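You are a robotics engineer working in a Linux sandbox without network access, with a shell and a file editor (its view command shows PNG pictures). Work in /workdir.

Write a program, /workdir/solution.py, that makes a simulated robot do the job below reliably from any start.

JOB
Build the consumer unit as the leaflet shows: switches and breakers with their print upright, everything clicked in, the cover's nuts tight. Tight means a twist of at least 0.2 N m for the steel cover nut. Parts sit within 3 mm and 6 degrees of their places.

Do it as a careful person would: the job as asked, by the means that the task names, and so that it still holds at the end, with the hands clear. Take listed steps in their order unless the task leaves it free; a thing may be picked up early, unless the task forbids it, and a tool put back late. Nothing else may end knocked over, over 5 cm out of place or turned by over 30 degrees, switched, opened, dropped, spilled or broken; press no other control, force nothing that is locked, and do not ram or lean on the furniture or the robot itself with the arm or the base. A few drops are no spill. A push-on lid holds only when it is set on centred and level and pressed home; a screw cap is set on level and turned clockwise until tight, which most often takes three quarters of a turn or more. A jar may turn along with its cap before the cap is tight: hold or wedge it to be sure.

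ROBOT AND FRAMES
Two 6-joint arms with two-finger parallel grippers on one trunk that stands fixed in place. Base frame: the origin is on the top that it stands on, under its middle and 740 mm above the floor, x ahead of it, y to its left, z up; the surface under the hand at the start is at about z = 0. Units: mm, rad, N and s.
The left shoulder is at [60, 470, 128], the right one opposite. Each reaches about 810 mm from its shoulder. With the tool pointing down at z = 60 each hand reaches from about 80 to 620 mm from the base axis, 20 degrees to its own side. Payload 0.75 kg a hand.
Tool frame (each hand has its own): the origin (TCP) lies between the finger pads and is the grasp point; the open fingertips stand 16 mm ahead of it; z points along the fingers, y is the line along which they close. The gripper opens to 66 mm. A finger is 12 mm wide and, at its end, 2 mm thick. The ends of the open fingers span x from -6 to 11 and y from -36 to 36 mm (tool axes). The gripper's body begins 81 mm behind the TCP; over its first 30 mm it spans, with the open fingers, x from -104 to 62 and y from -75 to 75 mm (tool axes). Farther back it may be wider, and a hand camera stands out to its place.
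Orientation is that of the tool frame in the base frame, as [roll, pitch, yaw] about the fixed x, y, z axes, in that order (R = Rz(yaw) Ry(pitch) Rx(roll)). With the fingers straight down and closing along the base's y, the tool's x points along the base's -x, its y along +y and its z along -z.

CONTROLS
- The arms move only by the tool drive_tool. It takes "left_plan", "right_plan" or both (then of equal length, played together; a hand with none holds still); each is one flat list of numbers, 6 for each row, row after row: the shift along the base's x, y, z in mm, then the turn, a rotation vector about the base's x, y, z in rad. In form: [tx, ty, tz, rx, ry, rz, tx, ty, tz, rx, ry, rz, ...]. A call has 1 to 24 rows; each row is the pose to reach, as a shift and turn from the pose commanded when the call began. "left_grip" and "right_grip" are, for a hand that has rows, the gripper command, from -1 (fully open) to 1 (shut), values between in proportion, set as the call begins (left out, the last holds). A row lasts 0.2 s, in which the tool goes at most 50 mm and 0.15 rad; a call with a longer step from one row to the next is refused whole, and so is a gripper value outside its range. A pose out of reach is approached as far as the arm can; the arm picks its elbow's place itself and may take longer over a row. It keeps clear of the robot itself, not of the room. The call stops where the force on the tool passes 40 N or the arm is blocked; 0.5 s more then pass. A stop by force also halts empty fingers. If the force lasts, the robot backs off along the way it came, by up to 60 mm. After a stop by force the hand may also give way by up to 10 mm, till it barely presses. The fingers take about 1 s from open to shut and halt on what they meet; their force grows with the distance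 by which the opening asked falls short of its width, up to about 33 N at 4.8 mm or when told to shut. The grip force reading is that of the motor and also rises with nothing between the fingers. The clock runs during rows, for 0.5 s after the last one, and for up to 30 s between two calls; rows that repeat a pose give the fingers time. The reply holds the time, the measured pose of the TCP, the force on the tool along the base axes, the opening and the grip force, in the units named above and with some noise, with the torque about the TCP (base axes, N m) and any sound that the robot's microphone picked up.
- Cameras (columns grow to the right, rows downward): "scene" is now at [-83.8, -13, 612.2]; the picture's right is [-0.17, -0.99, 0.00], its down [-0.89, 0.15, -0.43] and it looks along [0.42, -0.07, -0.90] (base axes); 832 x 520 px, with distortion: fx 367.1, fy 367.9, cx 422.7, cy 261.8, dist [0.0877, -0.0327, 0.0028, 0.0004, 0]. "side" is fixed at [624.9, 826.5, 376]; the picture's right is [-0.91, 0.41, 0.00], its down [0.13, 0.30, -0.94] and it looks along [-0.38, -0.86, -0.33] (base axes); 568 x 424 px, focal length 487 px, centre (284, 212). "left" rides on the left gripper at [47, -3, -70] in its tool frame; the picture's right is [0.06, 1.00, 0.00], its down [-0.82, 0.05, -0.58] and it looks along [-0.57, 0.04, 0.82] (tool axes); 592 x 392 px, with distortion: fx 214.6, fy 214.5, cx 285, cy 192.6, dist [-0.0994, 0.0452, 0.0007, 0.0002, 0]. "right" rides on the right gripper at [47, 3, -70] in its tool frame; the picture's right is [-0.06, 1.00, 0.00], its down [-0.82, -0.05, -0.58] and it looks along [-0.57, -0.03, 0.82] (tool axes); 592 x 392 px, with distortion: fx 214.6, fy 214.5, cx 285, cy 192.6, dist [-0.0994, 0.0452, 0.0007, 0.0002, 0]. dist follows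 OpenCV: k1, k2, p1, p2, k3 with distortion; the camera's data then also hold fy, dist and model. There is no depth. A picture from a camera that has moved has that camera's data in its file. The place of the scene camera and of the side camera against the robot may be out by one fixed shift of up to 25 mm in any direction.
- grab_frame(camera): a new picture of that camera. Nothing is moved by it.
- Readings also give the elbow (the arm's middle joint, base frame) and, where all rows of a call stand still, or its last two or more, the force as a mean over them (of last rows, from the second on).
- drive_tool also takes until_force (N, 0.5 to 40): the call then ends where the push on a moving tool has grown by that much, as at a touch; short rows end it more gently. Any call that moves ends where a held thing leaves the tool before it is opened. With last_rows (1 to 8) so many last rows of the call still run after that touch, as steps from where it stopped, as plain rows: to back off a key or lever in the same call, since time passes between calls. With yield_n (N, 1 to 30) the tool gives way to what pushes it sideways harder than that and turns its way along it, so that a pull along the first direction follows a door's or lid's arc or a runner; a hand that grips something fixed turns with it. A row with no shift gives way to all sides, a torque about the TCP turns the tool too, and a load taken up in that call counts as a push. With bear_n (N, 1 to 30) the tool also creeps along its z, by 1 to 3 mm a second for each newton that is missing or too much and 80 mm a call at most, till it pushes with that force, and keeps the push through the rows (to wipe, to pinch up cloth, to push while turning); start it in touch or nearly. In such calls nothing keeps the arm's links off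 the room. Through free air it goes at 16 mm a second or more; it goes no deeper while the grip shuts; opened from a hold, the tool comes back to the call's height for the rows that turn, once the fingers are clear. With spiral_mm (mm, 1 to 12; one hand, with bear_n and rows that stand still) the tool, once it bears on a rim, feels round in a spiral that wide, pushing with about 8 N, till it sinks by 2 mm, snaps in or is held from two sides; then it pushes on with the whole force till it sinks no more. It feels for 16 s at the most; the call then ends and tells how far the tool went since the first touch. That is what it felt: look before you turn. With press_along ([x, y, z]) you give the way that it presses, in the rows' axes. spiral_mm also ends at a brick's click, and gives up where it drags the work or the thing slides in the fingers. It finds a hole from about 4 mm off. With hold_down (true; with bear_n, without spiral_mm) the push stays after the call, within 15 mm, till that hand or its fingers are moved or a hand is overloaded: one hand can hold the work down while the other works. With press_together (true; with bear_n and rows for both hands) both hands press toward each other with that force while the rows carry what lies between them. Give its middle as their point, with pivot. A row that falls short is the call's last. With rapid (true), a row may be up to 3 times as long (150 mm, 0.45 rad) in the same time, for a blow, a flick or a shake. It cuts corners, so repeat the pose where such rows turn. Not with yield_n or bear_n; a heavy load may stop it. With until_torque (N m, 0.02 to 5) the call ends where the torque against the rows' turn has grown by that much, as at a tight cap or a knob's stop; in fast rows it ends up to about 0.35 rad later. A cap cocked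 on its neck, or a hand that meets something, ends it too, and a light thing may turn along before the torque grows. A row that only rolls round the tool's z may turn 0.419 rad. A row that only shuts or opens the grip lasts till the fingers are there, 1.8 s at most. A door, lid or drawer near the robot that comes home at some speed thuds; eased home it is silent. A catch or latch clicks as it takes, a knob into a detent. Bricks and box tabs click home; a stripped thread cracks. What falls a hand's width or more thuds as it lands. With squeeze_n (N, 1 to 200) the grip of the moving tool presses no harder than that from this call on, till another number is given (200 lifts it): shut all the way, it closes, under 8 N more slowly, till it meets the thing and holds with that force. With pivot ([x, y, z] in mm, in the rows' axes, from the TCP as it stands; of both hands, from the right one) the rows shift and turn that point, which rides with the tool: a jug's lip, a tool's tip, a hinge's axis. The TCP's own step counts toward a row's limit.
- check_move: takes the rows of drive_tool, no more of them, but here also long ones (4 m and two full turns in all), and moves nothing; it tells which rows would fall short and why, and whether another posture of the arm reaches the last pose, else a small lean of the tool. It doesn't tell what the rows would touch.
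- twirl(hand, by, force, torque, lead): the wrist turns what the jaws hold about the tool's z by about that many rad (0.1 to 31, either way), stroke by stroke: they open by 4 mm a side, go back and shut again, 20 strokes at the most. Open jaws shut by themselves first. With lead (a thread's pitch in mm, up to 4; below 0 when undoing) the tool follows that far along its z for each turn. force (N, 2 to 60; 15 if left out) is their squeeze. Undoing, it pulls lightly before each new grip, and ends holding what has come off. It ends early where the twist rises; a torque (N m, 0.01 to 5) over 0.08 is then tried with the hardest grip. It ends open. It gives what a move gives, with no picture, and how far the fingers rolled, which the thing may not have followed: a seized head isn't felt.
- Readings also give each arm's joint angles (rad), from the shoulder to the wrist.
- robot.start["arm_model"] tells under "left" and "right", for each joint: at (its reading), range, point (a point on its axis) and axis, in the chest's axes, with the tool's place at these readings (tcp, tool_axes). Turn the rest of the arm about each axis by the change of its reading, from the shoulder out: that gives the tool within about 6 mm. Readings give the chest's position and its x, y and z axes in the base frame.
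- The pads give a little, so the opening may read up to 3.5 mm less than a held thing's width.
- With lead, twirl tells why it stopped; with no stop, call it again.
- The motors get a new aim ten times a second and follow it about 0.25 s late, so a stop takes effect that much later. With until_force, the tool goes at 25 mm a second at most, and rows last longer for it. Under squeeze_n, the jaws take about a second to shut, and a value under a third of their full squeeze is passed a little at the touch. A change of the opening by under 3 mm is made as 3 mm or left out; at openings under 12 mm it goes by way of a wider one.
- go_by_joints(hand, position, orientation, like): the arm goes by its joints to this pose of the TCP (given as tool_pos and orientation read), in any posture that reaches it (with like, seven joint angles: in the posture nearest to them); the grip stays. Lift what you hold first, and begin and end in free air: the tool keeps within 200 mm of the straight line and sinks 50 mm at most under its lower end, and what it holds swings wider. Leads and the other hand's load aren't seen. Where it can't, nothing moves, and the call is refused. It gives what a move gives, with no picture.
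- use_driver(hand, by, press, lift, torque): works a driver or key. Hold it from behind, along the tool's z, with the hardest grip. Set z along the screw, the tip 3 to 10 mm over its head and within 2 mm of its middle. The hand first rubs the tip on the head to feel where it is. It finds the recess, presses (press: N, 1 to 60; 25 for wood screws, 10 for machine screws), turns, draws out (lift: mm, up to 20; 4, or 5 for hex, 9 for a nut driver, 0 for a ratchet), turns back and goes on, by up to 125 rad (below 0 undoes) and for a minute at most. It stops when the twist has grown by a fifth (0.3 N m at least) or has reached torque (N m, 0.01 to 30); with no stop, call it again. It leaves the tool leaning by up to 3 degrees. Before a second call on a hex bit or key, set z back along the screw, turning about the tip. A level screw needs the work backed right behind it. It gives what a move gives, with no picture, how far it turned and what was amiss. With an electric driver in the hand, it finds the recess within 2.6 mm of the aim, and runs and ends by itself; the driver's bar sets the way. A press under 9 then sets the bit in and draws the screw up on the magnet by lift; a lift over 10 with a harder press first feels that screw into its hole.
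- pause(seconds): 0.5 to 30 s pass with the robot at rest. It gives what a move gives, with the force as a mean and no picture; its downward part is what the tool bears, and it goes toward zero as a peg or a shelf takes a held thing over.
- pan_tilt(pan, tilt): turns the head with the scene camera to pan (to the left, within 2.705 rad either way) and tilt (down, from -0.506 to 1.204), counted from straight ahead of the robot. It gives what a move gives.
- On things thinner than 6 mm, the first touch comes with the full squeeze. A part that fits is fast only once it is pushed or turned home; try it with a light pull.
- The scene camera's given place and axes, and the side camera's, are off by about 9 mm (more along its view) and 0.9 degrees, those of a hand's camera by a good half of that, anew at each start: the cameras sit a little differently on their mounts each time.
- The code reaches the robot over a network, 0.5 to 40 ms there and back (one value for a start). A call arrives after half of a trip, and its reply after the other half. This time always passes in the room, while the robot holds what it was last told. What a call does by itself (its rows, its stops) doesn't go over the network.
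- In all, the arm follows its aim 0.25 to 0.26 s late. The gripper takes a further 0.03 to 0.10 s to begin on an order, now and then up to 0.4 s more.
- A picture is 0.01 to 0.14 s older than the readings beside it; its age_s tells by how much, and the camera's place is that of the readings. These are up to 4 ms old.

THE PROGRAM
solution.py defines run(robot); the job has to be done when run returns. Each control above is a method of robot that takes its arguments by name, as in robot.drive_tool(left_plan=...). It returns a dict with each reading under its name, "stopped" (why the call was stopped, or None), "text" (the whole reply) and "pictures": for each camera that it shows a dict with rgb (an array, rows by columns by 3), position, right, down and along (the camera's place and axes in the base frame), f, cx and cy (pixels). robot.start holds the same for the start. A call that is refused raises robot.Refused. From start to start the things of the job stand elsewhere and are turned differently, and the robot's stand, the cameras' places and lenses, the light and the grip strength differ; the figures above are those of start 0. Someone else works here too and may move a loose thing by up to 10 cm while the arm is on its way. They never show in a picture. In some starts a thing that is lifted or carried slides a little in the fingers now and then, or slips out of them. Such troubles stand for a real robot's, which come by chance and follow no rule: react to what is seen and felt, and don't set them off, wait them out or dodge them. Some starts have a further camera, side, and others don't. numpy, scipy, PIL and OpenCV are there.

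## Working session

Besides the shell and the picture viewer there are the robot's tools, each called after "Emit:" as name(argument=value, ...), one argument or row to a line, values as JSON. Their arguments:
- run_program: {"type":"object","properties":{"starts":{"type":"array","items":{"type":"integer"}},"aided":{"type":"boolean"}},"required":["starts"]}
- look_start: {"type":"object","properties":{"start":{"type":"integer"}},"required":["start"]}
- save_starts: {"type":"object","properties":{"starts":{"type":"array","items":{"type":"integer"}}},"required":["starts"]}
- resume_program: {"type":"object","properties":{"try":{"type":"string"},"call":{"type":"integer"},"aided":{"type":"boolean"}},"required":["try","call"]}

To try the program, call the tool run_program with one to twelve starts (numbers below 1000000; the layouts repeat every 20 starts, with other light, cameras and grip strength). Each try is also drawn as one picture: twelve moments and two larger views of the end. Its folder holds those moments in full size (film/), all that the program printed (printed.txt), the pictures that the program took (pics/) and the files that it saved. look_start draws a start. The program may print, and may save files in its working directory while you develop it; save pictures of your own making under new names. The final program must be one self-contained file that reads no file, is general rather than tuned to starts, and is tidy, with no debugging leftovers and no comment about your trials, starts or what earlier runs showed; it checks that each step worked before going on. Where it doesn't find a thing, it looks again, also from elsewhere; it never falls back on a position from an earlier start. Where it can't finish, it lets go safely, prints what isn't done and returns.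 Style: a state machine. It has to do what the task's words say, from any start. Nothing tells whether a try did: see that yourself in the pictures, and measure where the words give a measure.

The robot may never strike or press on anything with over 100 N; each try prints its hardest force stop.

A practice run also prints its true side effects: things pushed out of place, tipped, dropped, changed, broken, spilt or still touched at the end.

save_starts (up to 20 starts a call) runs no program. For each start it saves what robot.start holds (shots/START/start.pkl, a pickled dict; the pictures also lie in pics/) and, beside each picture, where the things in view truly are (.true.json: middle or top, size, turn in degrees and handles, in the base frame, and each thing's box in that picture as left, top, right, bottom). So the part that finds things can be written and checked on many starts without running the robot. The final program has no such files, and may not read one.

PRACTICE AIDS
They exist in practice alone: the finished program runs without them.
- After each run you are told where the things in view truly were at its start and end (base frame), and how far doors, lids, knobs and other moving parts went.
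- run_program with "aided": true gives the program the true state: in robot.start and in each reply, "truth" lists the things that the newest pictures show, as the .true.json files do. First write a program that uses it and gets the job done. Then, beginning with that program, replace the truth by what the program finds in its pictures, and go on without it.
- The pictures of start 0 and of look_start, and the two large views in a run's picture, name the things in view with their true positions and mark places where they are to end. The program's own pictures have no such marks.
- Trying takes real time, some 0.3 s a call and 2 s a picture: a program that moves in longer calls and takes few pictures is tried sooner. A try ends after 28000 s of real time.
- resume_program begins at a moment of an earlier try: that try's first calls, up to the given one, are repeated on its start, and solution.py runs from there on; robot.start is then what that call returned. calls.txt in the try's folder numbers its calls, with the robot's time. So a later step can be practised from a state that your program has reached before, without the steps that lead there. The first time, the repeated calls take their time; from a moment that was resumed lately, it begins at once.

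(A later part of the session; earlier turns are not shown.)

```bash
cd /workdir; cat src/j_job.py
```

```text
# ---------------------------------------------------------------- the job

HEAD_AIMS = ((0.0, 1.0), (0.3, 0.95), (-0.3, 0.95))
SWEEP = np.array([(x, y, 0) for y in (0, 230, -230, 420, -420) for x in (380, 200, 550)])
PRESSES = (20, 28, 35, 46)
WRIST_ANGLES = np.linspace(-2.78, 2.78, 33)
NUT_OPENING, NUT_PITCH, TIGHT = 32.5, 1.0, 0.42
PATIENCE = 130


class Job:
    """The state machine: each state is a method that does one thing and returns the next state.

    spent counts the states that the step at hand has gone through, and reopened the times that a
    built-in part has been pressed again.
    """

    def __init__(self, robot):
        self.scene = Scene()
        self.rig = Rig(robot, self.scene)
        self.part = self.in_the_way = self.move = self.stroke = None
        self.seating = self.tight = False
        self.last_seen = TABLE.mean(0)
        self.spent, self.reopened = collections.Counter(), collections.Counter()

    def run(self):
        state = self.prepare
        while state:
            self.spent[state.__name__] += 1
            if self.spent.total() > PATIENCE or self.spent['prepare'] > 6 or self.spent['search'] > 6:
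                state = self.give_up
            try:
                state = state()
            except (Setback, np.linalg.LinAlgError) as setback:
                print(f'Setback: {setback}')
                state = self.recover

    @property
    def wanted(self):
        return self.scene.steps[0][0]

    @property
    def holder(self):
        return next((arm for arm in self.rig.arms if arm.held), None)

    @property
    def clicked(self):
        """Whether the part is at its seat and was heard to click in."""
        return self.seating and self.part.kind.entry.clicks and self.rig.heard_click

    @property
    def on_stud(self):
        """Whether the part is a nut that no hand carries and that may have caught the thread."""
        return self.part.kind is NUT and not self.holder and self.is_in(self.part)

    @property
    def stays(self):
        """Whether the part must not be lifted."""
        return self.on_stud or self.part in self.reopened

    # Finding things

    def prepare(self):
        """Clears the head's view, and finds the mat, the base and the parts in it."""
        scene = self.scene
        for arm in self.rig.arms:
            arm.jump(arm.home)
        view = self.rig.overview(HEAD_AIMS[(self.spent['prepare'] - 1) % len(HEAD_AIMS)])
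        if not scene.bench and (sighting := view.find_bench()):
            scene.bench = view.adopt(sighting)
        if not scene.bench or not (sighting := next(view.find([BASE], TABLE.mean(0), 620), None)):
            return self.prepare
        scene.base = view.adopt(sighting)
        view.take_stock(TABLE.mean(0), 620, False)
        return self.choose

    def calibrate(self):
        """Lets a hand find its fingers and the base, which ties its camera and its arm to the rest."""
        arm, base = next(arm for arm in self.rig.arms if not arm.calibrated), self.scene.base
        for distance in (190, 150, 220):
            self.rig.aim_at(base.middle - 30 * UP, distance, [arm])
            if self.rig.look(arm).track(base):
                arm.calibrated = True
                return self.choose
        raise Setback(f'the {arm.side} hand does not see the base')

    def survey(self):
        """Looks from the head for what has been moved, or is still missing."""
        scene = self.scene
        if self.spent['recover'] > 1:
            self.rig.park()
        view = self.rig.overview()
        for thing in scene.things:
            if not thing.parent and (view.surface(thing).match < 0.7 or thing is scene.base and self.spent['recover']):
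                view.follow_up(thing)
        view.take_stock(TABLE.mean(0), 620, True)
        return self.plan if self.holder else self.choose

    def choose(self):
        """Takes a part for the next step, leaving its like to the last seat of that kind; else one that may be it."""
        scene = self.scene
        if not all(arm.calibrated for arm in self.rig.arms):
            return self.calibrate
        self.in_the_way = None
        parts = [part for part in scene.parts if part.kind is self.wanted] or [
            part for part in scene.parts if part.kind in FAMILY[self.wanted] and not part.vantages
            and (scene.missing(part.kind) < 0 or self.spent['search'] > 1)]
        if all(part.misses > 1 + self.spent['search'] for part in parts):
            return self.search
        seats = [scene.base.pose @ seat for kind, seat in scene.steps if kind is self.wanted]
        self.part = min(parts, key=lambda part: (not self.is_in(part), part.misses // 2,
                                                 part.middle @ (seats[-1] - seats[0])[:3, 3]))
        return self.plan if self.part.parent else self.inspect

    def search(self):
        """Looks for a missing part, in turn from the head and with the hands all over the table."""
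        kind, scene, rig = self.wanted, self.scene, self.rig
        if self.spent['search'] % 2:
            rig.park()
            rig.overview().take_stock(TABLE.mean(0), 620, True)
            return self.choose
        seat, missing = scene.base.pose @ scene.steps[0][1], scene.missing(kind)
        view = rig.look(rig.aim_at(seat[:3, 3], 130, rig.arms))
        view.follow_up(scene.base)
        sighting = Sighting(view, kind, shifted(seat, 3 * UP), spread(5, 10), view.placed(), tries=3)
        if sighting.good and sighting.fit.match > 0.8:
            scene.parts.append(view.adopt(sighting))
        for spot in [np.append(self.last_seen[:2], 0), *sorted(SWEEP, key=lambda spot: norm(spot[:2] - self.last_seen[:2]))]:
            if scene.missing(kind) < missing:
                break
            rig.look(rig.aim_at(spot, 160, rig.arms)).take_stock(spot, 170, True)
        return self.choose

    def inspect(self):
        """Has a close look at the part and at what stands round it, and more looks if that leaves doubt."""
        part, scene = self.part, self.scene
        arm = self.rig.aim_at(part.middle, 65 + 0.7 * part.kind.shape.radius, self.rig.arms,
                              functools.partial(scene.blindness, part))
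        view, eye = self.rig.look(arm), arm.camera.pose[:3, 3]
        part.vantages.append(eye)
        if not view.find_again(part, 20) and not view.find_again(part, 130):
            if len(part.vantages) % 2:
                return self.inspect
            self.lose(part)
            return self.choose
        for other in scene.things:
            if other is not part and norm(other.middle - part.middle) < 70 + other.kind.shape.radius:
                view.follow_up(other)
        if part.untold(eye) > 0.12 and len(part.vantages) < 3:
            return self.inspect
        return self.plan

    def lose(self, part):
        self.last_seen = part.middle
        self.scene.parts.remove(part)

    # Moving a part

    def next_move(self, seat):
        setbacks = self.spent['recover'] + self.part.misses // 2
        for least in (1.0, -1.5):
            if move := Planner(self.scene, self.rig.arms, self.part, seat, least, setbacks, self.stays).next_move():
                return move
        return None

    def plan(self):
        """Finds the next move toward the seat; for a wrong part in the hand, or one in the way, toward a free spot."""
        part = self.part
        if part.kind is not self.wanted and not self.holder and part is not self.in_the_way:
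            return self.choose
        self.move = self.next_move(self.scene.steps[0][1] if part.kind is self.wanted else None)
        if self.move:
            return getattr(self, self.move.action)
        if self.holder or self.stays or part is self.in_the_way:
            raise Setback(f'no way was found to move the {part.kind.name}')
        return self.make_room

    def make_room(self):
        """Turns to one of the nearest neighbours of a part that can't be gripped."""
        beads = apply(self.part.pose, self.part.kind.beads)
        gaps = {other: other.kind.shape.distance(apply(inverse(other.pose), beads)).min()
                for other in self.scene.parts if other is not self.part}
        near = sorted((other for other in gaps if gaps[other] < 50), key=gaps.get)
        if not near or self.spent['make_room'] % 3 == 1:
            raise Setback(f'no way was found to move the {self.part.kind.name}')
        self.part = self.in_the_way = near[self.spent['make_room'] // 3 % len(near)]
        return self.inspect

    def pick(self):
        (_, arm, grip, station, _), part, rig = self.move, self.part, self.rig
        part.local = part.local @ inverse(part.pose) @ station.at
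        rig.travel(arm, station.empty.path[-1])
        if self.on_stud:
            return self.regrip
        part.misses += 1
        if not self.spot(arm) and not self.stays:
            return self.inspect
        station = Station(rig.room(arm, part), arm.side, part.kind, part.pose, grip, station.least - 1, not self.stays)
        if np.isinf(station.cost) or self.on_stud:
            return self.plan
        self.grasp(arm, grip, station.opening)
        if self.stays or self.is_in(part) and np.isfinite(grip.seating):
            self.move, self.seating = self.move._replace(station=station), True
            return self.regrip if part.kind is NUT else self.press
        arm.follow(np.vstack([arm.q, station.laden.path[1:]]), 12)
        self.watch(arm)
        return self.plan

    def spot(self, arm):
        """Measures the part from a hand, with the base if it is in there, and tells whether it showed."""
        view = self.rig.look(arm)
        if self.scene.over_base(self.part.kind, self.part.pose):
            self.scene.base.loosen(spread((1, 1, 0), (0, 0, 0.4)))
            view.track(self.scene.base, NUDGE)
        return view.track(self.part, spread(4, 8) if self.part.parent else NUDGE)

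    def grasp(self, arm, grip, opening):
        """Brings the open fingers round the part, under the camera's eye, and shuts them."""
        part, tool = self.part, grip.tool
        before = shifted(tool, -(reach_in(part.kind, tool) + 4) * tool[:3, 2])
        arm.jaws(opening)
        arm.glide([part.pose @ before])
        if not self.rig.look(arm).track(part, NUDGE):
            raise Setback(f'the {part.kind.name} is not where it was')
        arm.align(arm.tool, part.pose @ before, sizes((2.5, 1.5, 4), 2.5), 3)
        arm.glide([part.pose @ shifted(tool, -3 * tool[:3, 2])])
        self.rig.look(arm).track(part, NUDGE)
        arm.align(arm.tool, part.pose @ tool, sizes((1.0, 1.2, 1.3), 1.5))
        arm.jaws(0)
        if not -4.5 < arm.opening - grip.width < 3:
            raise Setback(f'the fingers shut to {arm.opening} mm on the {part.kind.name}')
        held = inverse(arm.tool.pose) @ part.pose
        held = pose(rot_between(held[:3, :3] @ tool[:3, 1], Y)) @ shifted(held, -Y * apply(held, tool[:3, 3])[1])
        self.rig.other(arm).held = None
        part.put(held, spread((1.5, 0.5, 1.5), (1.5, 4, 1.5)), arm.tool)
        arm.held, arm.grip, part.misses = part, grip, 0

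    def watch(self, arm):
        """Checks that the part is still in the fingers, measures how it sits there, and returns the view."""
        part, view = arm.held, self.rig.look(arm)
        about_tips = lever(part.local[:3, 3] - TIP)
        part.loosen(about_tips @ spread((0.5, 0.1, 0.5), (0.3, 1.5, 0.3)) @ about_tips.T)
        if arm.emptied:
            raise Setback(f'the {part.kind.name} has left the fingers')
        seen = any(view.track(part, about_tips @ spread((5, 0.5, 5), (3, swing, 3)) @ about_tips.T) for swing in (10, 30))
        part.misses = 0 if seen else part.misses + 1
        return view

    def let_go(self, arm, opening):
        """Opens the fingers and draws them off the part."""
        part = self.part
        arm.held = None
        arm.jaws(opening)
        way = Exit(self.rig.room(arm, part), arm.side, part.kind, part.pose, arm.tool.pose, arm.opening, False)
        if way.path is None:
            arm.glide([shifted(arm.tool.pose, -40 * arm.tool.pose[:3, 2])])
        else:
            arm.follow(way.path, 12)

    def set_down(self):
        (_, arm, _, station, _), part, at = self.move, self.part, self.move.station.at
        self.rig.travel(arm, station.laden.path[-1])
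        self.watch(arm)
        if self.has_slid():
            return self.plan
        arm.glide([shifted(at, 6 * UP) @ inverse(part.local)])
        arm.align(part, shifted(at, 6 * UP), sizes((5, 5, 3), (1.5, 1.5, 180)), 3)
        if arm.lower(part, shifted(at, -2 * UP)) > 7:
            raise Setback(f'the {part.kind.name} does not come down')
        part.put(*self.scene.laid(part.kind, at[:3, :3], part.middle, 3, 4))
        self.in_the_way = None
        self.let_go(arm, station.opening)
        return self.plan if self.rig.look(arm).track(part, NUDGE) else self.inspect

    def has_slid(self):
        """Whether the part sits so differently in the fingers that the planned move no longer holds."""
        return (np.abs(difference(inverse(self.part.local), self.move.grip.tool)) > sizes(4, 6)).any()

    def hand_over(self):
        giver, (_, taker, grip, _, _), part, rig = self.move.arm, self.move.taker, self.part, self.rig
        rig.travel(giver, joints_for(giver.side, self.move.station.tool))
        self.watch(giver)
        station = Station(rig.room(taker, part), taker.side, part.kind, part.pose, grip, 1.0, lifts=False)
        if np.isinf(station.cost):
            raise Setback(f'the {taker.side} hand has no room to take the {part.kind.name}')
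        rig.travel(taker, station.empty.path[-1])
        if not rig.look(taker).track(part):
            raise Setback(f'the {taker.side} hand does not see the {part.kind.name}')
        self.grasp(taker, grip, station.opening)
        self.let_go(giver, giver.grip.width + 12)
        self.watch(taker)
        return self.plan

    # Building it in

    def seat_of(self, part):
        """The pose in the base, among those that look the same, at which a part would be seated."""
        seats, local = self.scene.steps[0][1] @ part.kind.same, inverse(self.scene.base.pose) @ part.pose
        return seats[(seats[:, :3, :3] * local[:3, :3]).sum((1, 2)).argmax()]

    def off_seat(self, part):
        """The step from its seat to where a part is, in the base's axes."""
        step = difference(inverse(self.scene.base.pose) @ part.pose, self.seat_of(part))
        return step * (1, 1, 1, 1, 1, not part.kind.round)

    def is_in(self, part):
        """Whether a part is inside what guides it to its seat."""
        step, limits = self.off_seat(part), sizes((4, 4, 99), 7) * (2 if part.kind.round else 1)
        return part.kind is self.wanted and step[2] < part.kind.entry.inside and (np.abs(step) < limits).all()

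    def over_seat(self, offset):
        """The held part's pose at an offset from its seat."""
        return self.scene.base.pose @ shifted(self.seat_of(self.part), offset + X * self.part.kind.entry.aside)

    def find_seat(self, arm):
        """Measures the held part and the base in one picture, and returns the view."""
        base, view = self.scene.base, self.watch(arm)
        base.loosen(spread((0.3, 0.3, 0), (0, 0, 0.1)))
        if not view.track(base, NUDGE):
            raise Setback('the base is not where it was')
        if self.part.misses > 1:
            arm.grip = arm.grip._replace(seating=np.inf)
        if self.part.misses:
            raise Setback(f'the {self.part.kind.name} is not made out in the fingers')
        return view

    def seat(self):
        """Brings the part over its seat, making sure once more that it is the right one and the right way round."""
        arm, part = self.move.arm, self.part
        self.rig.travel(arm, self.move.station.laden.path[-1])
        view = self.find_seat(arm)
        if part.kind.flips:
            known = view.sight(part)
            best = view.best_way_round(view.sight(part, in_doubt=True), part)
            if best.good and best.rank > known.rank + 0.15 * abs(known.rank):
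                part.kind, part.local = best.kind, inverse(arm.tool.pose) @ best.pose
                arm.grip = arm.grip._replace(tool=inverse(part.local))
                return self.plan
        if self.has_slid():
            return self.plan
        aside, low = 6 * X * (part.kind in MODULES), part.kind.entry.meets + 6
        heights = (max(self.off_seat(part)[2] - 10, low + 5), low)
        arm.glide([self.over_seat(aside + height * UP) @ inverse(part.local) for height in heights])
        self.seating, self.rig.heard_click = True, False
        return self.insert

    def insert(self):
        """Lines the part up just above what guides it in and lowers it; each new attempt aims a little differently."""
        arm, part, attempt = self.move.arm, self.part, self.spent['insert'] - 1
        entry, stray = part.kind.entry, rot_z(2.4 * attempt) @ Y * min(attempt, 1)
        for _ in range(3):
            self.find_seat(arm)
            before = arm.linkage.q
            arm.align(part, self.over_seat(stray + (entry.meets + 3) * UP), entry.tolerance)
            if norm(arm.linkage.q - before) < 0.02:
                break
        if entry.meets < 10 or arm.lower(part, self.over_seat(stray + (entry.meets - 6) * UP)) < 4:
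            arm.lower(part, self.over_seat(stray - 2.5 * UP))
        if self.clicked:
            return self.press
        self.find_seat(arm)
        if not self.is_in(part) or part.kind in MODULES and self.off_seat(part)[2] > 1.8 + 0.5 * attempt:
            return self.lift
        return self.regrip if part.kind is NUT else self.press

    def lift(self):
        """Lifts a part that did not go in, to try again; every third time it is gripped anew."""
        arm, part = self.move.arm, self.part
        arm.glide([shifted(arm.tool.pose, (part.kind.entry.meets + 4 - min(self.off_seat(part)[2], 4)) * UP)], 5, False)
        if self.spent['lift'] % 3 and np.isfinite(arm.actual_grip().seating):
            return self.insert
        arm.grip = arm.grip._replace(seating=np.inf)
        raise Setback(f'the {part.kind.name} does not go into its seat')

    def press(self):
        """Presses the part home, harder and harder till it clicks or gives way to the side.

        One that should click and doesn't is in turn left there to be gripped anew, and lifted out.
        """
        arm, part = self.move.arm, self.part
        start, force = self.off_seat(part), 0
        for wanted in PRESSES if part.kind.entry.clicks else PRESSES[:1]:
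            force += np.clip(wanted - arm.force[2], 0, 16) if force else wanted
            if self.clicked or arm.bear(force) or norm((self.off_seat(part) - start)[:2]) > 3:
                break
        arm.bear(2)
        return self.release if self.clicked or self.spent['press'] % 2 or not part.kind.entry.clicks else self.lift

    def regrip(self):
        """Leaves the nut on its stud, turns the wrist back above it, and takes it anew, square and well down."""
        arm, part, base = self.move.arm, self.part, self.scene.base
        arm.bear(0)
        arm.held, arm.grip = None, NUT.grips[0]
        part.put(shifted(self.seat_of(part), max(self.off_seat(part)[2], 0) * UP), spread((0.4, 0.4, 1.2), 1), base)
        arm.jaws(NUT_OPENING)
        self.stroke = self.free_stroke(arm)
        arm.glide([self.round_nut(arm, 12)])
        arm.roll(self.stroke[0])
        if self.spot(arm) and not self.is_in(part):
            raise Setback('the nut is not on its stud')
        arm.align(arm.tool, self.round_nut(arm, 12), sizes((1.8, 1.8, 9), (3, 3, 180)), 2)
        arm.glide([self.round_nut(arm, 0)])
        arm.align(arm.tool, self.round_nut(arm, 0), sizes((1, 1, 1.1), (1.5, 1.5, 180)), 4)
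        arm.jaws(0)
        if not arm.emptied:
            return self.tighten
        if self.off_seat(part)[2] > 1.5:
            part.local = self.seat_of(part)
        else:
            part.put(part.pose, spread(3, 3))
        raise Setback('the fingers have missed the nut')

    def round_nut(self, arm, above):
        """The tool's pose, turned as it is but square to the stud, with the fingers round the nut or that far above."""
        seat, tool = self.scene.base.pose @ self.seat_of(self.part), arm.tool.pose
        height = self.off_seat(self.part)[2] + arm.grip.tool[2, 3] + above
        return pose(rot_between(tool[:3, 2], -seat[:3, 2]) @ tool[:3, :3], apply(seat, height * UP))

    def free_stroke(self, arm):
        """The wrist's first and last angle at which the fingers can open round the nut and keep off the switches."""
        path = np.tile(joints_for(arm.side, self.round_nut(arm, 0)), (len(WRIST_ANGLES), 1))
        path[:, 5] = WRIST_ANGLES
        gaps = self.rig.room(arm, self.part).clearance(*beads_at(arm.side, path, arm.beads()))
        return WRIST_ANGLES[gaps > min(3.5, np.median(gaps) - 0.1)][[0, -1]]

    def tighten(self):
        """Gives the nut a stroke, a slow one if it is nearly down; the wrist's torque tells when it is tight.

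        A nut that goes round and round is taken to be upside down, and lifted off.
        """
        arm, part, down = self.move.arm, self.part, self.off_seat(self.part)[2] < 3
        arm.bear(3.5)
        for angle in (self.stroke.mean(), self.stroke[1]):
            if (arm.roll(angle, 0.12 if down else 0.4, until_torque=0.2) or arm.twist > 0.3) and arm.wring(TIGHT):
                self.tight = down
                return self.release
            if arm.emptied:
                raise Setback('the fingers have slipped off the nut')
        part.local = shifted(part.local, -NUT_PITCH * np.ptp(self.stroke) / (2 * pi) * UP)
        if self.spent['tighten'] % 18:
            return self.regrip
        part.put(inverse(arm.tool.pose) @ part.pose @ NUT.flips[0], spread(1.5, 2), arm.tool)
        arm.held, arm.grip = part, Grip(inverse(part.local), arm.grip.width, np.inf)
        raise Setback('the nut does not catch the thread')

    def release(self):
        part, seat = self.part, self.seat_of(self.part)
        part.put(seat, spread(2, 3), self.scene.base)
        self.let_go(self.move.arm, NUT_OPENING - 2.5 if part.kind is NUT else self.move.station.opening)
        return self.check

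    def check(self):
        """Makes sure that the part has clicked in or is screwed down or, unless it should click, is seen in its seat."""
        part = self.part
        seen = self.spot(self.move.arm) and (np.abs(self.off_seat(part)) < sizes((3, 3, 3.5), 6)).all()
        if not (self.clicked or self.tight or part in self.reopened or seen and not part.kind.entry.clicks):
            raise Setback(f'the {part.kind.name} is not home')
        return self.tick_off

    def tick_off(self):
        """Ends a step. While a latch that has popped is still undone, the parts near where it was heard are pressed again."""
        scene, rig = self.scene, self.rig
        scene.build_in(self.part)
        self.spent.clear()
        self.part, self.seating, self.tight, rig.heard_click = None, False, False, False
        for part in scene.parts:
            part.vantages.clear()
        latched = [part for part in scene.built if part.kind.entry.clicks]
        if rig.latches < len(latched) and self.reopened.total() < 6:
            self.part = min(latched, key=lambda part: 25 * self.reopened[part] + norm(rig.popped_at - part.middle[:2], axis=1).min())
            self.reopened[self.part] += 1
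            scene.reopen(self.part)
            return self.plan
        return self.survey if scene.steps else self.finish

    # When things go wrong, and at the end

    def recover(self):
        """Gets the hands clear, so that the step can be taken up again from what is seen."""
        if not self.scene.base:
            return self.prepare
        done = self.clicked or self.tight or self.part in self.reopened
        if done and self.holder:
            return self.release
        if self.part and self.part.parent is self.scene.base and not self.stays:
            self.part.put(self.part.pose, spread(3, 3))
        if arm := self.holder:
            arm.jaws(0)
            if arm.emptied:
                arm.held = None
                self.lose(self.part)
        for arm in sorted(self.rig.arms, key=lambda arm: bool(arm.held)):
            self.rig.withdraw(arm)
        self.seating = False
        return self.tick_off if done else self.survey

    def give_up(self):
        """Sets down what a hand holds, and tells what is not done."""
        for _ in range(3):
            with contextlib.suppress(Setback):
                if self.holder:
                    self.rig.withdraw(self.holder)
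                    self.move = self.next_move(None)
                    if self.move:
                        getattr(self, self.move.action)()
        with contextlib.suppress(Setback):
            if arm := self.holder:
                arm.lower(arm.held, arm.held.kind.resting(arm.held.pose[:3, :3], arm.held.middle, 0))
                self.let_go(arm, OPEN)
        print('Not done:', ', '.join(kind.name for kind, _ in self.scene.steps))
        return self.finish()

    def finish(self):
        if self.rig.latches < sum(part.kind.entry.clicks for part in self.scene.built):
            print('Not done: a part has come out of its latch')
        with contextlib.suppress(Setback):
            if self.scene.base:
                self.rig.park()
        return None


def run(robot):
    Job(robot).run()
```

```bash
cd /workdir; cat src/c3_kinds.py; cat src/g_room.py; cat dev/mock.py
```

```text
X, Y, Z = np.eye(3)
Grip = collections.namedtuple('Grip', 'tool width seating')


def grips(point, closing, outward, leans, width, seats=False, rise=0, sink=0, tip=TIP):
    """Grips with the fingertips at a point, the hand leaning about the line that it closes along.

    A leaning hand holds the part farther out by up to rise, and reaches past the point by up to sink.
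    """
    found = []
    for lean, flip in itertools.product(leans, SIDES):
        z, y = -rot(closing * radians(lean)) @ outward, flip * closing
        R = np.column_stack([np.cross(y, z), y, z])
        at = point + (outward * rise + z * sink) * abs(math.sin(radians(lean)))
        found.append(Grip(pose(R, at - R @ tip), width, (lean / 27) ** 2 if seats and abs(lean) <= 45 else np.inf))
    return found


def module_grips(poles):
    """Across the nose, which seats it; across its height and across its width, to move it."""
    found = grips((0, 0, 50.5), Y, Z, range(-90, 91, 15), 44.8, True, 7)
    for x, y in itertools.product(SIDES, SIDES):
        found += grips((0, 33 * y, 22), Z, x * X, (-30, 0, 30), 44)
    for lean in range(0, 360, 45):
        outward = rot_x(radians(lean)) @ Z
        found += grips(np.array([0, 0, 28]) + 11 * outward, X, outward, [0], 18 * poles - 0.7)
    return found


def bar_grips(height, hold):
    """Across the middle, which seats it; across one end, to hand it over."""
    return grips((0, 0, hold), Y, Z, range(-45, 46, 15), 12, True, 1.5) \
        + grips((29, 0, 7), Y, Z, range(30, 181, 30), 12) + grips((-29, 0, 7), Y, Z, range(-180, -29, 30), 12) \
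        + [grip for s in SIDES
           for grip in grips((28 * s, 0, height / 2), Z, X * s, (-90, -75, -60, -45, 45, 60, 75, 90), height)]


# How a part goes in: the heights over its seat at which it meets what guides it and at which it is surely
# inside that, how well it has to be lined up, how far along the rail it is aimed off, and whether it clicks.
Entry = collections.namedtuple('Entry', 'meets inside tolerance aside clicks', defaults=[0, True])


class Kind:
    """What the parts of one sort share: their shape, how they lie, and how they are held.

    ups and rare_ups are the directions that point up as they lie. Half turns about the axes in halves leave
    them the same, and about those in flips nearly so, which is best told by looking at their tops.
    """

    def __init__(self, name, shape, ups, rare_ups=(), halves=(), flips=(), round_=False, grips=(), entry=None):
        self.name, self.shape, self.round, self.entry = name, shape, round_, entry
        self.grips = [grip for grip in grips if self.clears(grip)]
        self.halves = [np.eye(3)] + [rot(axis * pi) for axis in halves]
        self.same = np.array([self.turned(R) for half in self.halves
                              for R in turns(np.arange(24 if round_ else 1) * pi / 12, 2) @ half])
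        self.flips = [self.turned(rot(axis * pi)) for axis in flips]
        self.blocks = blocks_of(shape.solids)
        self.beads = thinned(shape.edge[shape.sharp], 2 + shape.radius / 12)
        stances = []
        for i, up in enumerate([*ups, *rare_ups]):
            rest = rot_between(up, UP) if up[2] >= 0 else rot_x(pi)
            period = next(n for n in (1, 15, 30) if self.turn_between(rot_z(n * pi / 15) @ rest, rest) < 0.01)
            stances += [(rot_z(n * pi / 15) @ rest, i >= len(ups)) for n in range(period)]
        self.stances, self.rare = map(np.array, zip(*stances))
        self.stable = self.stances[~self.rare | round_ & (np.abs(self.stances[:, 2, 2]) < 0.1)]
        self.heights = self.stances[:, 2] @ shape.middle - (self.stances[:, 2] @ shape.hull.T).min(1)

    def clears(self, grip):
        """Whether the fingers, a little open, are clear of the part."""
        beads = hand_beads(round(grip.width + 4))
        return (self.shape.distance(apply(grip.tool, beads[:, :3])) - beads[:, 3]).min() > 0

    def stance_of(self, T):
        """The number of a stance that has the same side up as a pose."""
        return (self.stances[:, 2] @ T[2, :3]).argmax()

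    def turned(self, R):
        return pose(R, self.shape.middle - R @ self.shape.middle)

    def turn_between(self, A, B):
        """The least turn that makes two orientations look the same."""
        if self.round:
            return min(math.acos(np.clip(A[:, 2] @ B @ half[:, 2], -1, 1)) for half in self.halves)
        return min(math.acos(np.clip((np.sum(A * (B @ half)) - 1) / 2, -1, 1)) for half in self.halves)

    def resting(self, R, middle, ground):
        """The pose with this orientation that has its middle over a point and touches the ground."""
        return pose(R, (*(middle[:2] - (R @ self.shape.middle)[:2]), ground - (self.shape.hull @ R[2]).min()))


def unit_of(parts):
    """The base with the parts that have been built into it."""
    solids = base_solids() + [(apply(part.local, corners), paint) for part in parts for corners, paint in part.kind.shape.solids]
    return Kind('base', Shape(solids, lines=[((x, -16, 23.9), (x, 16, 23.9)) for x in range(-81, 82, 18)]), [Z])


def module(name, colour, poles):
    lying = [X, -X]
    return Kind(name, Shape(module_solids(colour, poles), 1.0), [Z] + lying * (poles - 1), lying * (2 - poles) + [Y, -Y],
                flips=[Z], grips=module_grips(poles), entry=Entry(5, 4, sizes((1.2, 1.2, 2), 1.3), -0.5))


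def terminal_bar(name, colour):
    return Kind(name, Shape(bar_solids(colour), 0.8), [Z, Y], [-Z], [Z], grips=bar_grips(25, 9),
                entry=Entry(7.3, 6, sizes((0.9, 0.9, 2), (2.5, 1.3, 1.1))))


BENCH, BASE = Kind('bench', Shape(bench_solids(), 3.0), [Z]), unit_of([])
COVER = Kind('cover', Shape(cover_solids(), 1.5), [Z], halves=[Z], grips=grips((0, -52, 56), Y, Z, range(-45, 46, 15), 12, True, 4),
             entry=Entry(23, 10, sizes((0.7, 0.7, 2), (1, 0.7, 0.35)), clicks=False))
GROMMET = Kind('grommet', Shape(grommet_solids(), 0.6), [Z, X], [-Z, unit(X + Z)], flips=[X], round_=True,
               grips=grips((0, 0, 11), Y, Z, range(0, 181, 10), 28, True, 1.5, 2.5),
               entry=Entry(6, 4.5, sizes((0.8, 0.8, 2), (2, 2, 180))))
NUT = Kind('nut', Shape(nut_solids(), 0.6), [Z], [X, -Z], flips=[X], round_=True,
           grips=grips((0, 0, 9.5), Y, Z, [0], 26, True, tip=TIP * Z)
           + grips((0, 0, 9), Y, Z, range(15, 181, 15), 26, False, 1, 2),
           entry=Entry(18.5, 13, sizes((0.7, 0.7, 2), (1.5, 1.5, 180)), clicks=False))
BUSBAR = Kind('busbar', Shape(busbar_solids(), 0.8), [Z], [Y, -Z], [Z], [X], grips=bar_grips(14, 6),
              entry=Entry(7.3, 6, sizes((0.8, 0.8, 2), (2.5, 1, 0.7)), clicks=False))
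EARTH_BAR, NEUTRAL_BAR = terminal_bar('earth bar', 'green'), terminal_bar('neutral bar', 'blue')
MAIN_SWITCH, TRIP_SWITCH = module('main switch', 'red', 2), module('trip switch', 'black', 2)
YELLOW, BLUE, GREEN = (module(f'{colour} breaker', colour, 1) for colour in ('yellow', 'blue', 'green'))
BLANK = Kind('blanking module', Shape(module_solids(None, 1), 1.0), [Z, X], [Y, -Z], [Z], grips=module_grips(1),
             entry=Entry(21, 4, sizes((0.9, 1.2, 2), 1.1), 1.0))
BARS = (BUSBAR, EARTH_BAR, NEUTRAL_BAR)
MODULES = (MAIN_SWITCH, TRIP_SWITCH, YELLOW, BLUE, GREEN, BLANK)
# Kinds that are searched for together, and those that differ by the colour of their levers alone.
FAMILIES = ((COVER,), MODULES, (BUSBAR,), (EARTH_BAR,), (NEUTRAL_BAR,), (GROMMET, NUT))
FAMILY = {kind: family for family in FAMILIES for kind in family}
TWINS = {kind: twins for twins in (MODULES[:2], MODULES[2:5]) for kind in twins}

# The leaflet's steps: a kind of part, and its seat in the base.
STEPS = [(kind, pose(None, seat)) for kind, seat in (
    *((GROMMET, (*hole, FLOOR + 0.1)) for hole in HOLES),
    *((kind, (*seat[:2], FLOOR)) for kind, seat in zip(BARS, BAR_SEATS.values())),
    *((kind, (x, 0, 19)) for kind, x in ((MAIN_SWITCH, -81), (TRIP_SWITCH, -45), (YELLOW, -18), (YELLOW, 0), (BLUE, 18),
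                                         (BLUE, 36), (GREEN, 54), (GREEN, 72), (BLANK, 90))),
    (COVER, (0, 0, 15.3)),
    *((NUT, (*stud, 66.3)) for stud in STUDS))]


# ---------------------------------------------------------------- keeping clear

# The camera's post and the arms' pedestals; the leaflet with its stand, in the leaflet's own frame.
FIXTURES = blocks_of([box((-120, 50), (-50, 50), (0, 130), 'robot'), box((-130, 25), (-25, 25), (0, 700), 'robot'),
                      *(box((60 - r, 60 + r), (s * 470 - r, s * 470 + r), (0, top), 'robot')
                        for s in SIDES for r, top in ((105, 15), (75, 180)))])
LEAFLET = blocks_of([box((-210, 210), (0, 300), (-60, 0), 'white')])
LEAFLET_ON_BENCH = pose(rot_x(radians(60)), (0, 122, 3))
AMPLE, HIGH_ROAD = 30.0, 95.0


def beads_at(side, q, beads):
    """The forearm's beads and the given ones of the tool, in the base frame, for each row of joint angles."""
    posture = Posture(side, q)
    forearm = posture.elbow[:, None] + np.linspace(0, 1, 7)[:, None] * (posture.wrist - posture.elbow)[:, None]
    points = np.hstack([beads[:, :3] @ posture.tool[:, :3, :3].transpose(0, 2, 1) + posture.tool[:, None, :3, 3], forearm])
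    return points, np.append(beads[:, 3], np.full(7, 45))


def carried(kind, held_at):
    """The beads of a part that a hand holds at a pose in its tool frame."""
    return np.pad(apply(held_at, kind.beads), ((0, 0), (0, 1)))


class Room:
    """The ground, and obstacles that each have a pose and blocks; round ones are turned about their z."""

    def __init__(self, ground, obstacles):
        self.ground, self.obstacles = ground, obstacles

    @classmethod
    def of(cls, scene, without):
        return cls(scene.ground, [(np.eye(4), FIXTURES, False), (scene.bench.pose @ LEAFLET_ON_BENCH, LEAFLET, False)]
                   + [(thing.pose, thing.kind.blocks, thing.kind.round) for thing in scene.things if thing is not without])

    def with_arm(self, posture, opening):
        return Room(self.ground, self.obstacles + [
            (posture.tool, hand_blocks(opening), False),
            (pose(posture.forearm, posture.elbow), blocks_of(FOREARM_SHAPE.solids), False)])

    def clearance(self, points, radii):
        """How far each row of beads is from everything, up to AMPLE."""
        flat, reach = points.reshape(-1, 3), np.tile(radii, len(points)) + AMPLE
        gaps = flat[:, 2] - self.ground(flat)
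        for T, blocks, round_ in self.obstacles:
            low, high = blocks[:, 0].min(0), blocks[:, 1].max(0)
            top = T[2, 3] + np.maximum(T[2, :3] * low, T[2, :3] * high).sum()
            which = np.flatnonzero(flat[:, 2] - reach < top)
            local = (flat[which] - T[:3, 3]) @ T[:3, :3]
            near = np.maximum(low - local, local - high).max(1) < reach[which]
            which, local = which[near], local[near]
            if round_:
                local = np.column_stack([norm(local[:, :2], axis=1), np.zeros(len(local)), local[:, 2]])
            beyond = np.maximum(blocks[:, 0] - local[:, None], local[:, None] - blocks[:, 1])
            distance = norm(np.maximum(beyond, 0), axis=2) + np.minimum(beyond.max(2), 0)
            gaps[which] = np.minimum(gaps[which], distance.min(1))
        return np.minimum((gaps.reshape(len(points), -1) - radii).min(1), AMPLE)


def levers(side, path):
    """About how far the hand goes for each rad of each joint."""
    return np.array([norm(Posture(side, path).tool[:, :3, 3] - SHOULDERS[side], axis=1).max(), 450, 450, 250, 250, 250])


def sampled(side, corners, pitch):
    """Joint angles along straight lines between corners, about that many mm of the hand's way apart."""
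    path, scale = [corners[:1]], levers(side, corners)
    for a, b in itertools.pairwise(corners):
        path.append(np.linspace(a, b, 2 + int(norm((b - a) * scale) / pitch))[1:])
    return np.vstack(path)


def lacking(gaps, wanted, ramp):
    """The most by which the gaps along a path fall short; from its ends on, what is wanted grows by a ramp."""
    steps = ramp * np.arange(len(gaps))
    return (np.minimum(wanted, np.minimum(gaps[0] + steps, gaps[-1] + steps[::-1]) - 3) - gaps).max()


def route(room, side, start, goal, beads):
    """The corners of a way by the joints that keeps clear: straight if it can, else raised and drawn in."""
    draw, raised = np.random.default_rng(2), np.array([0, -1, 0, 0, 0, 0])
    detours = [[]] + [vias for lift in (0.07, 0.15, 0.27, 0.42) for a, b in [(start + raised * lift, goal + raised * lift)]
                      for vias in ([a], [b], [a, b])]
    for _ in range(90):
        lift, fold = draw.uniform(0.05, 0.4, 2), draw.uniform(0, 0.8)
        middle = start + (goal - start) * draw.random(6) + raised * (lift.mean() + fold) + (0, 0, 1.3 * fold, 0, 0, 0)
        detours.append([start + raised * lift[0], np.clip(middle, LOWEST, HIGHEST), goal + raised * lift[1]])
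    best, shortfall = None, 22
    for vias in detours:
        corners = np.array([start, *vias, goal])
        path = sampled(side, corners, 14)
        points, radii = beads_at(side, path, beads)
        gaps, heights = room.clearance(points, radii), (points[..., 2] - radii).min(1)
        short = max(lacking(gaps, AMPLE - 6, 2.5), min(6, 0.3 * lacking(heights, HIGH_ROAD, 5)))
        if leeway(path).min() > min(0, leeway(start), leeway(goal)) - 0.03 and gaps.min() > min(6, gaps[0], gaps[-1]) - 1 \
                and short < shortfall:
            best, shortfall = corners, short
            if shortfall <= 0:
                break
    return best


class Exit:
    """The straight way of a hand from where it holds a part to where it is clear, with or without the part.

    If need be, it stretches the arm a little past the joint angles that are used otherwise.
    """

    def __init__(self, room, side, kind, at, tool, opening, laden):
        line = np.repeat(tool[None], 18, 0)
        line[:, :3, 3] += np.arange(18)[:, None] * 8 * (UP if laden else -tool[:3, 2])
        path = joints_for(side, line)
        path = path[np.logical_and.accumulate((leeway(path) > -0.12) & (np.abs(path - path[0]).max(1) < 1.2))]
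        self.path, self.tightest, self.stretch = None, -np.inf, 0.0
        if len(path) > 1:
            hand = beads_at(side, path, hand_beads(round(opening)))
            gaps = room.clearance(*hand)
            load = beads_at(side, path, carried(kind, inverse(tool) @ at)) if laden else hand
            rest = (room if laden else Room(room.ground, [(at, kind.blocks, kind.round)])).clearance(*load)
            clear, stretch = np.minimum(np.minimum(gaps, rest), 20), np.maximum(-leeway(path), 0)
            end = (clear + 100 * (clear > 9) + 0.1 * np.minimum(load[0][..., 2].min(1), 90) - 400 * stretch).argmax()
            if clear[end] > 9:
                self.path, self.tightest, self.stretch = path[:end + 1], gaps[:end + 1].min(), stretch[end]


class Station:
    """A hand with a grip on a part at a pose: how it gets there and away, and what that costs."""

    def __init__(self, room, side, kind, at, grip, least, lifts=True):
        self.at, self.tool, self.least, self.cost = at, at @ grip.tool, least, np.inf
        for gap in (14, 8):
            self.opening = min(OPEN, grip.width + gap)
            self.empty = self.laden = Exit(room, side, kind, at, self.tool, self.opening, False)
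            if self.empty.tightest > least + 0.4 * (gap - 8):
                break
        if lifts and self.empty.tightest > least:
            self.laden = Exit(room, side, kind, at, self.tool, grip.width, True)
        tightest = min(self.empty.tightest, self.laden.tightest)
        if tightest > least:
            self.cost = 0.3 * (gap == 8) + 1.2 * max(0.0, 1 - (tightest - least) / 5) \
                + 40 * max(self.empty.stretch, self.laden.stretch)
"""kinematic mock: python3 dev/mock.py N.. runs the whole job on tmp/sceneN.pkl with oracle vision"""
import os,sys,pickle,time,traceback,io,contextlib
os.environ['OMP_NUM_THREADS']=os.environ['OPENBLAS_NUM_THREADS']='1'
sys.path.insert(0,'/workdir/dev')
import mk,numpy as np
from scipy.spatial.transform import Rotation
def make(N):
    ns={'START':N}; mk.load_src(ns); G=type('G',(),ns); G=type('G',(),{k:staticmethod(v) if callable(v) and not isinstance(v,type) else v for k,v in ns.items() if not k.startswith('__')})
    start=pickle.load(open(f'/workdir/shots/{N%20}/start.pkl','rb')); rng=np.random.default_rng(N)
    class Robot:
        class Refused(Exception): pass
        def __init__(s):
            s.start=start; s.n=0; s.t=0; s.truth=None; s.pics=0; s.lag=G.Lag(); s.job=None
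            s.cmd={a:G.pose(Rotation.from_euler('xyz',start[a+'_orientation']).as_matrix(),start[a+'_tool_pos']) for a in ('left','right')}
            s.q={a:G.joints_for(a,T) for a,T in s.cmd.items()}; s.w={'left':66.,'right':66.}; s.heard=''
        def go(s,a,T):
            aim=G.joints_for(a,T); loads=G.Posture(a,aim).loads()
            lo,hi=aim-s.lag.at(loads,np.ones(6)),aim-s.lag.at(loads,-np.ones(6)); q=np.clip(s.q[a],lo,hi)
            s.q[a]=q+(q!=s.q[a])*rng.normal(size=6)*0.002
        def reply(s):
            s.n+=1; r={'t':s.t,'stopped':None,'text':s.heard,'pictures':{}}; s.heard=''
            for a in s.q:
                T=G.Posture(a,s.q[a]).tool; r.update({a+'_tool_pos':T[:3,3],a+'_orientation':Rotation.from_matrix(T[:3,:3]).as_euler('xyz'),a+'_force':[0,0,0],a+'_ft_torque':[0,0,0],a+'_gripper_width':s.w[a],a+'_grasp_force':0})
            return r
        def drive_tool(s,**k):
            for a in s.q:
                if a+'_plan' in k:
                    rows=np.reshape(k[a+'_plan'],(-1,6)); T0=last=s.cmd[a]; assert len(rows)<=24
                    for row in rows:
                        T=G.nudged(T0,row); d=G.difference(T,last); assert np.linalg.norm(d[:3])<=50 and np.linalg.norm(d[3:])<=(.15 if np.linalg.norm(d[:3])>1e-6 else .419),d
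                        s.go(a,T); last=T
                    s.cmd[a]=last; dt=0.2*len(rows)+.5
                    if a+'_grip' in k:
                        w=(1-k[a+'_grip'])*33; m=s.job.move; dt+=0.5
                        s.w[a]=w if w>1 else (m.taker.grip if m.taker and m.taker.arm.side==a else m.grip).width-1
            s.t+=dt; return s.reply()
        def go_by_joints(s,hand,position,orientation,like):
            s.cmd[hand]=G.pose(Rotation.from_euler('xyz',orientation).as_matrix(),position); s.go(hand,s.cmd[hand]); s.t+=2; return s.reply()
        def twirl(s,**k): s.t+=20; s.w[k['hand']]=34; s.heard='stopped: the twist rose'; return s.reply()
        def pause(s,seconds): s.t+=seconds; return s.reply()
        def pan_tilt(s,**k): s.t+=1; return s.reply()
    R=ns['ROBOT']=Robot(); exec(open('/workdir/dev/hooks.py').read(),ns)
    class FakeView:
        def __init__(s,*a): pass
        def track(s,*a,**k): return True
        def find_again(s,*a,**k): return True
        def take_stock(s,*a,**k): pass
        def follow_up(s,*a,**k): pass
        def surface(s,*a): return type('S',(),{'match':1})
        def sight(s,*a,**k): return type('S',(),{'good':False})
        def best_way_round(s,a,b): return a
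    def look(self,*a,**k): R.pics+=1; return FakeView()
    G.Rig.look=G.Rig.overview=look
    def fakebear(self,f):
        R.t+=1.1; p=R.job.part
        if p.kind.entry.clicks and not self.rig.heard_click and f>10 and (p not in R.job.reopened or R.job.reopened.total()>1): R.heard='heard: snap'; self.jaws(0)
        if p.kind is G.NUT and 'POP' in os.environ and not R.job.reopened and self.rig.latches==13: R.heard='heard: pop'
    G.Arm.bear=fakebear
    G.Arm.wring=lambda self,t: True
    roll=G.Arm.roll
    G.Arm.roll=lambda self,to,*a,**k: roll(self,to,*a,**k) or (to>.5 and R.job.spent['tighten']>2)
    job=R.job=G.Job(R); kinds={k.name:k for f in G.FAMILIES+((G.BENCH,G.BASE),) for k in f}; sc=job.scene
    for name,T in pickle.load(open(f'/workdir/tmp/scene{N}.pkl','rb')):
        if name=='nut' and 'FLIP' in os.environ: T=T@G.NUT.flips[0]
        th=G.Thing(sc.belief,kinds[name],T,G.spread((.01,.01,5),.01) if kinds[name].entry else G.spread(.01,.01))
        if name in('bench','base'): setattr(sc,name,th)
        elif G.on_table(th.middle): sc.parts.append(th); sc.settle(th)
    def prepare():
        for a in job.rig.arms: a.jump(a.home); a.calibrated=True
        return job.choose
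    job.prepare=prepare
    def skip():
        print('SKIP',job.wanted.name); sc.steps.pop(0); job.spent.clear(); job.seating=False
        for a in job.rig.arms:
            if a.held: sc.parts.remove(a.held); a.held=None; R.w[a.side]=66; a.jump(a.home)
        return job.choose if sc.steps else None
    job.search=job.recover=skip
    return ns,G,job,R
if __name__=='__main__':
    for N in map(int,sys.argv[1:]):
        ns,G,job,R=make(N); buf=io.StringIO(); c=time.process_time()
        with contextlib.redirect_stdout(buf):
            try: job.run()
            except Exception: traceback.print_exc(file=sys.stdout)
        txt=buf.getvalue(); open(f'/workdir/tmp/mock{N}.txt','w').write(txt); line=''
        for l in txt.splitlines():
            if l.startswith('== inspect'): line+=' | '+l.split(None,4)[4][:4]+' '
            elif l.startswith('   ->'): w=l.split(); line+={'pick':'p','set_down':'d','hand_over':'h','seat':'S'}.get(w[1],w[1])+w[2][0].upper()+l.split('tilt ')[1].split()[0]+' '
            elif l.startswith('== plan') and 'reopen' in l: line+=' REOPEN '
            elif l.startswith(('Setback','SKIP')) or 'Error' in l: line+='<'+l[:70]+'> '
        print(N,'t%.0f calls %d pics %d cpu %.0f'%(R.t,R.n,R.pics,time.process_time()-c),line,flush=True)
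```

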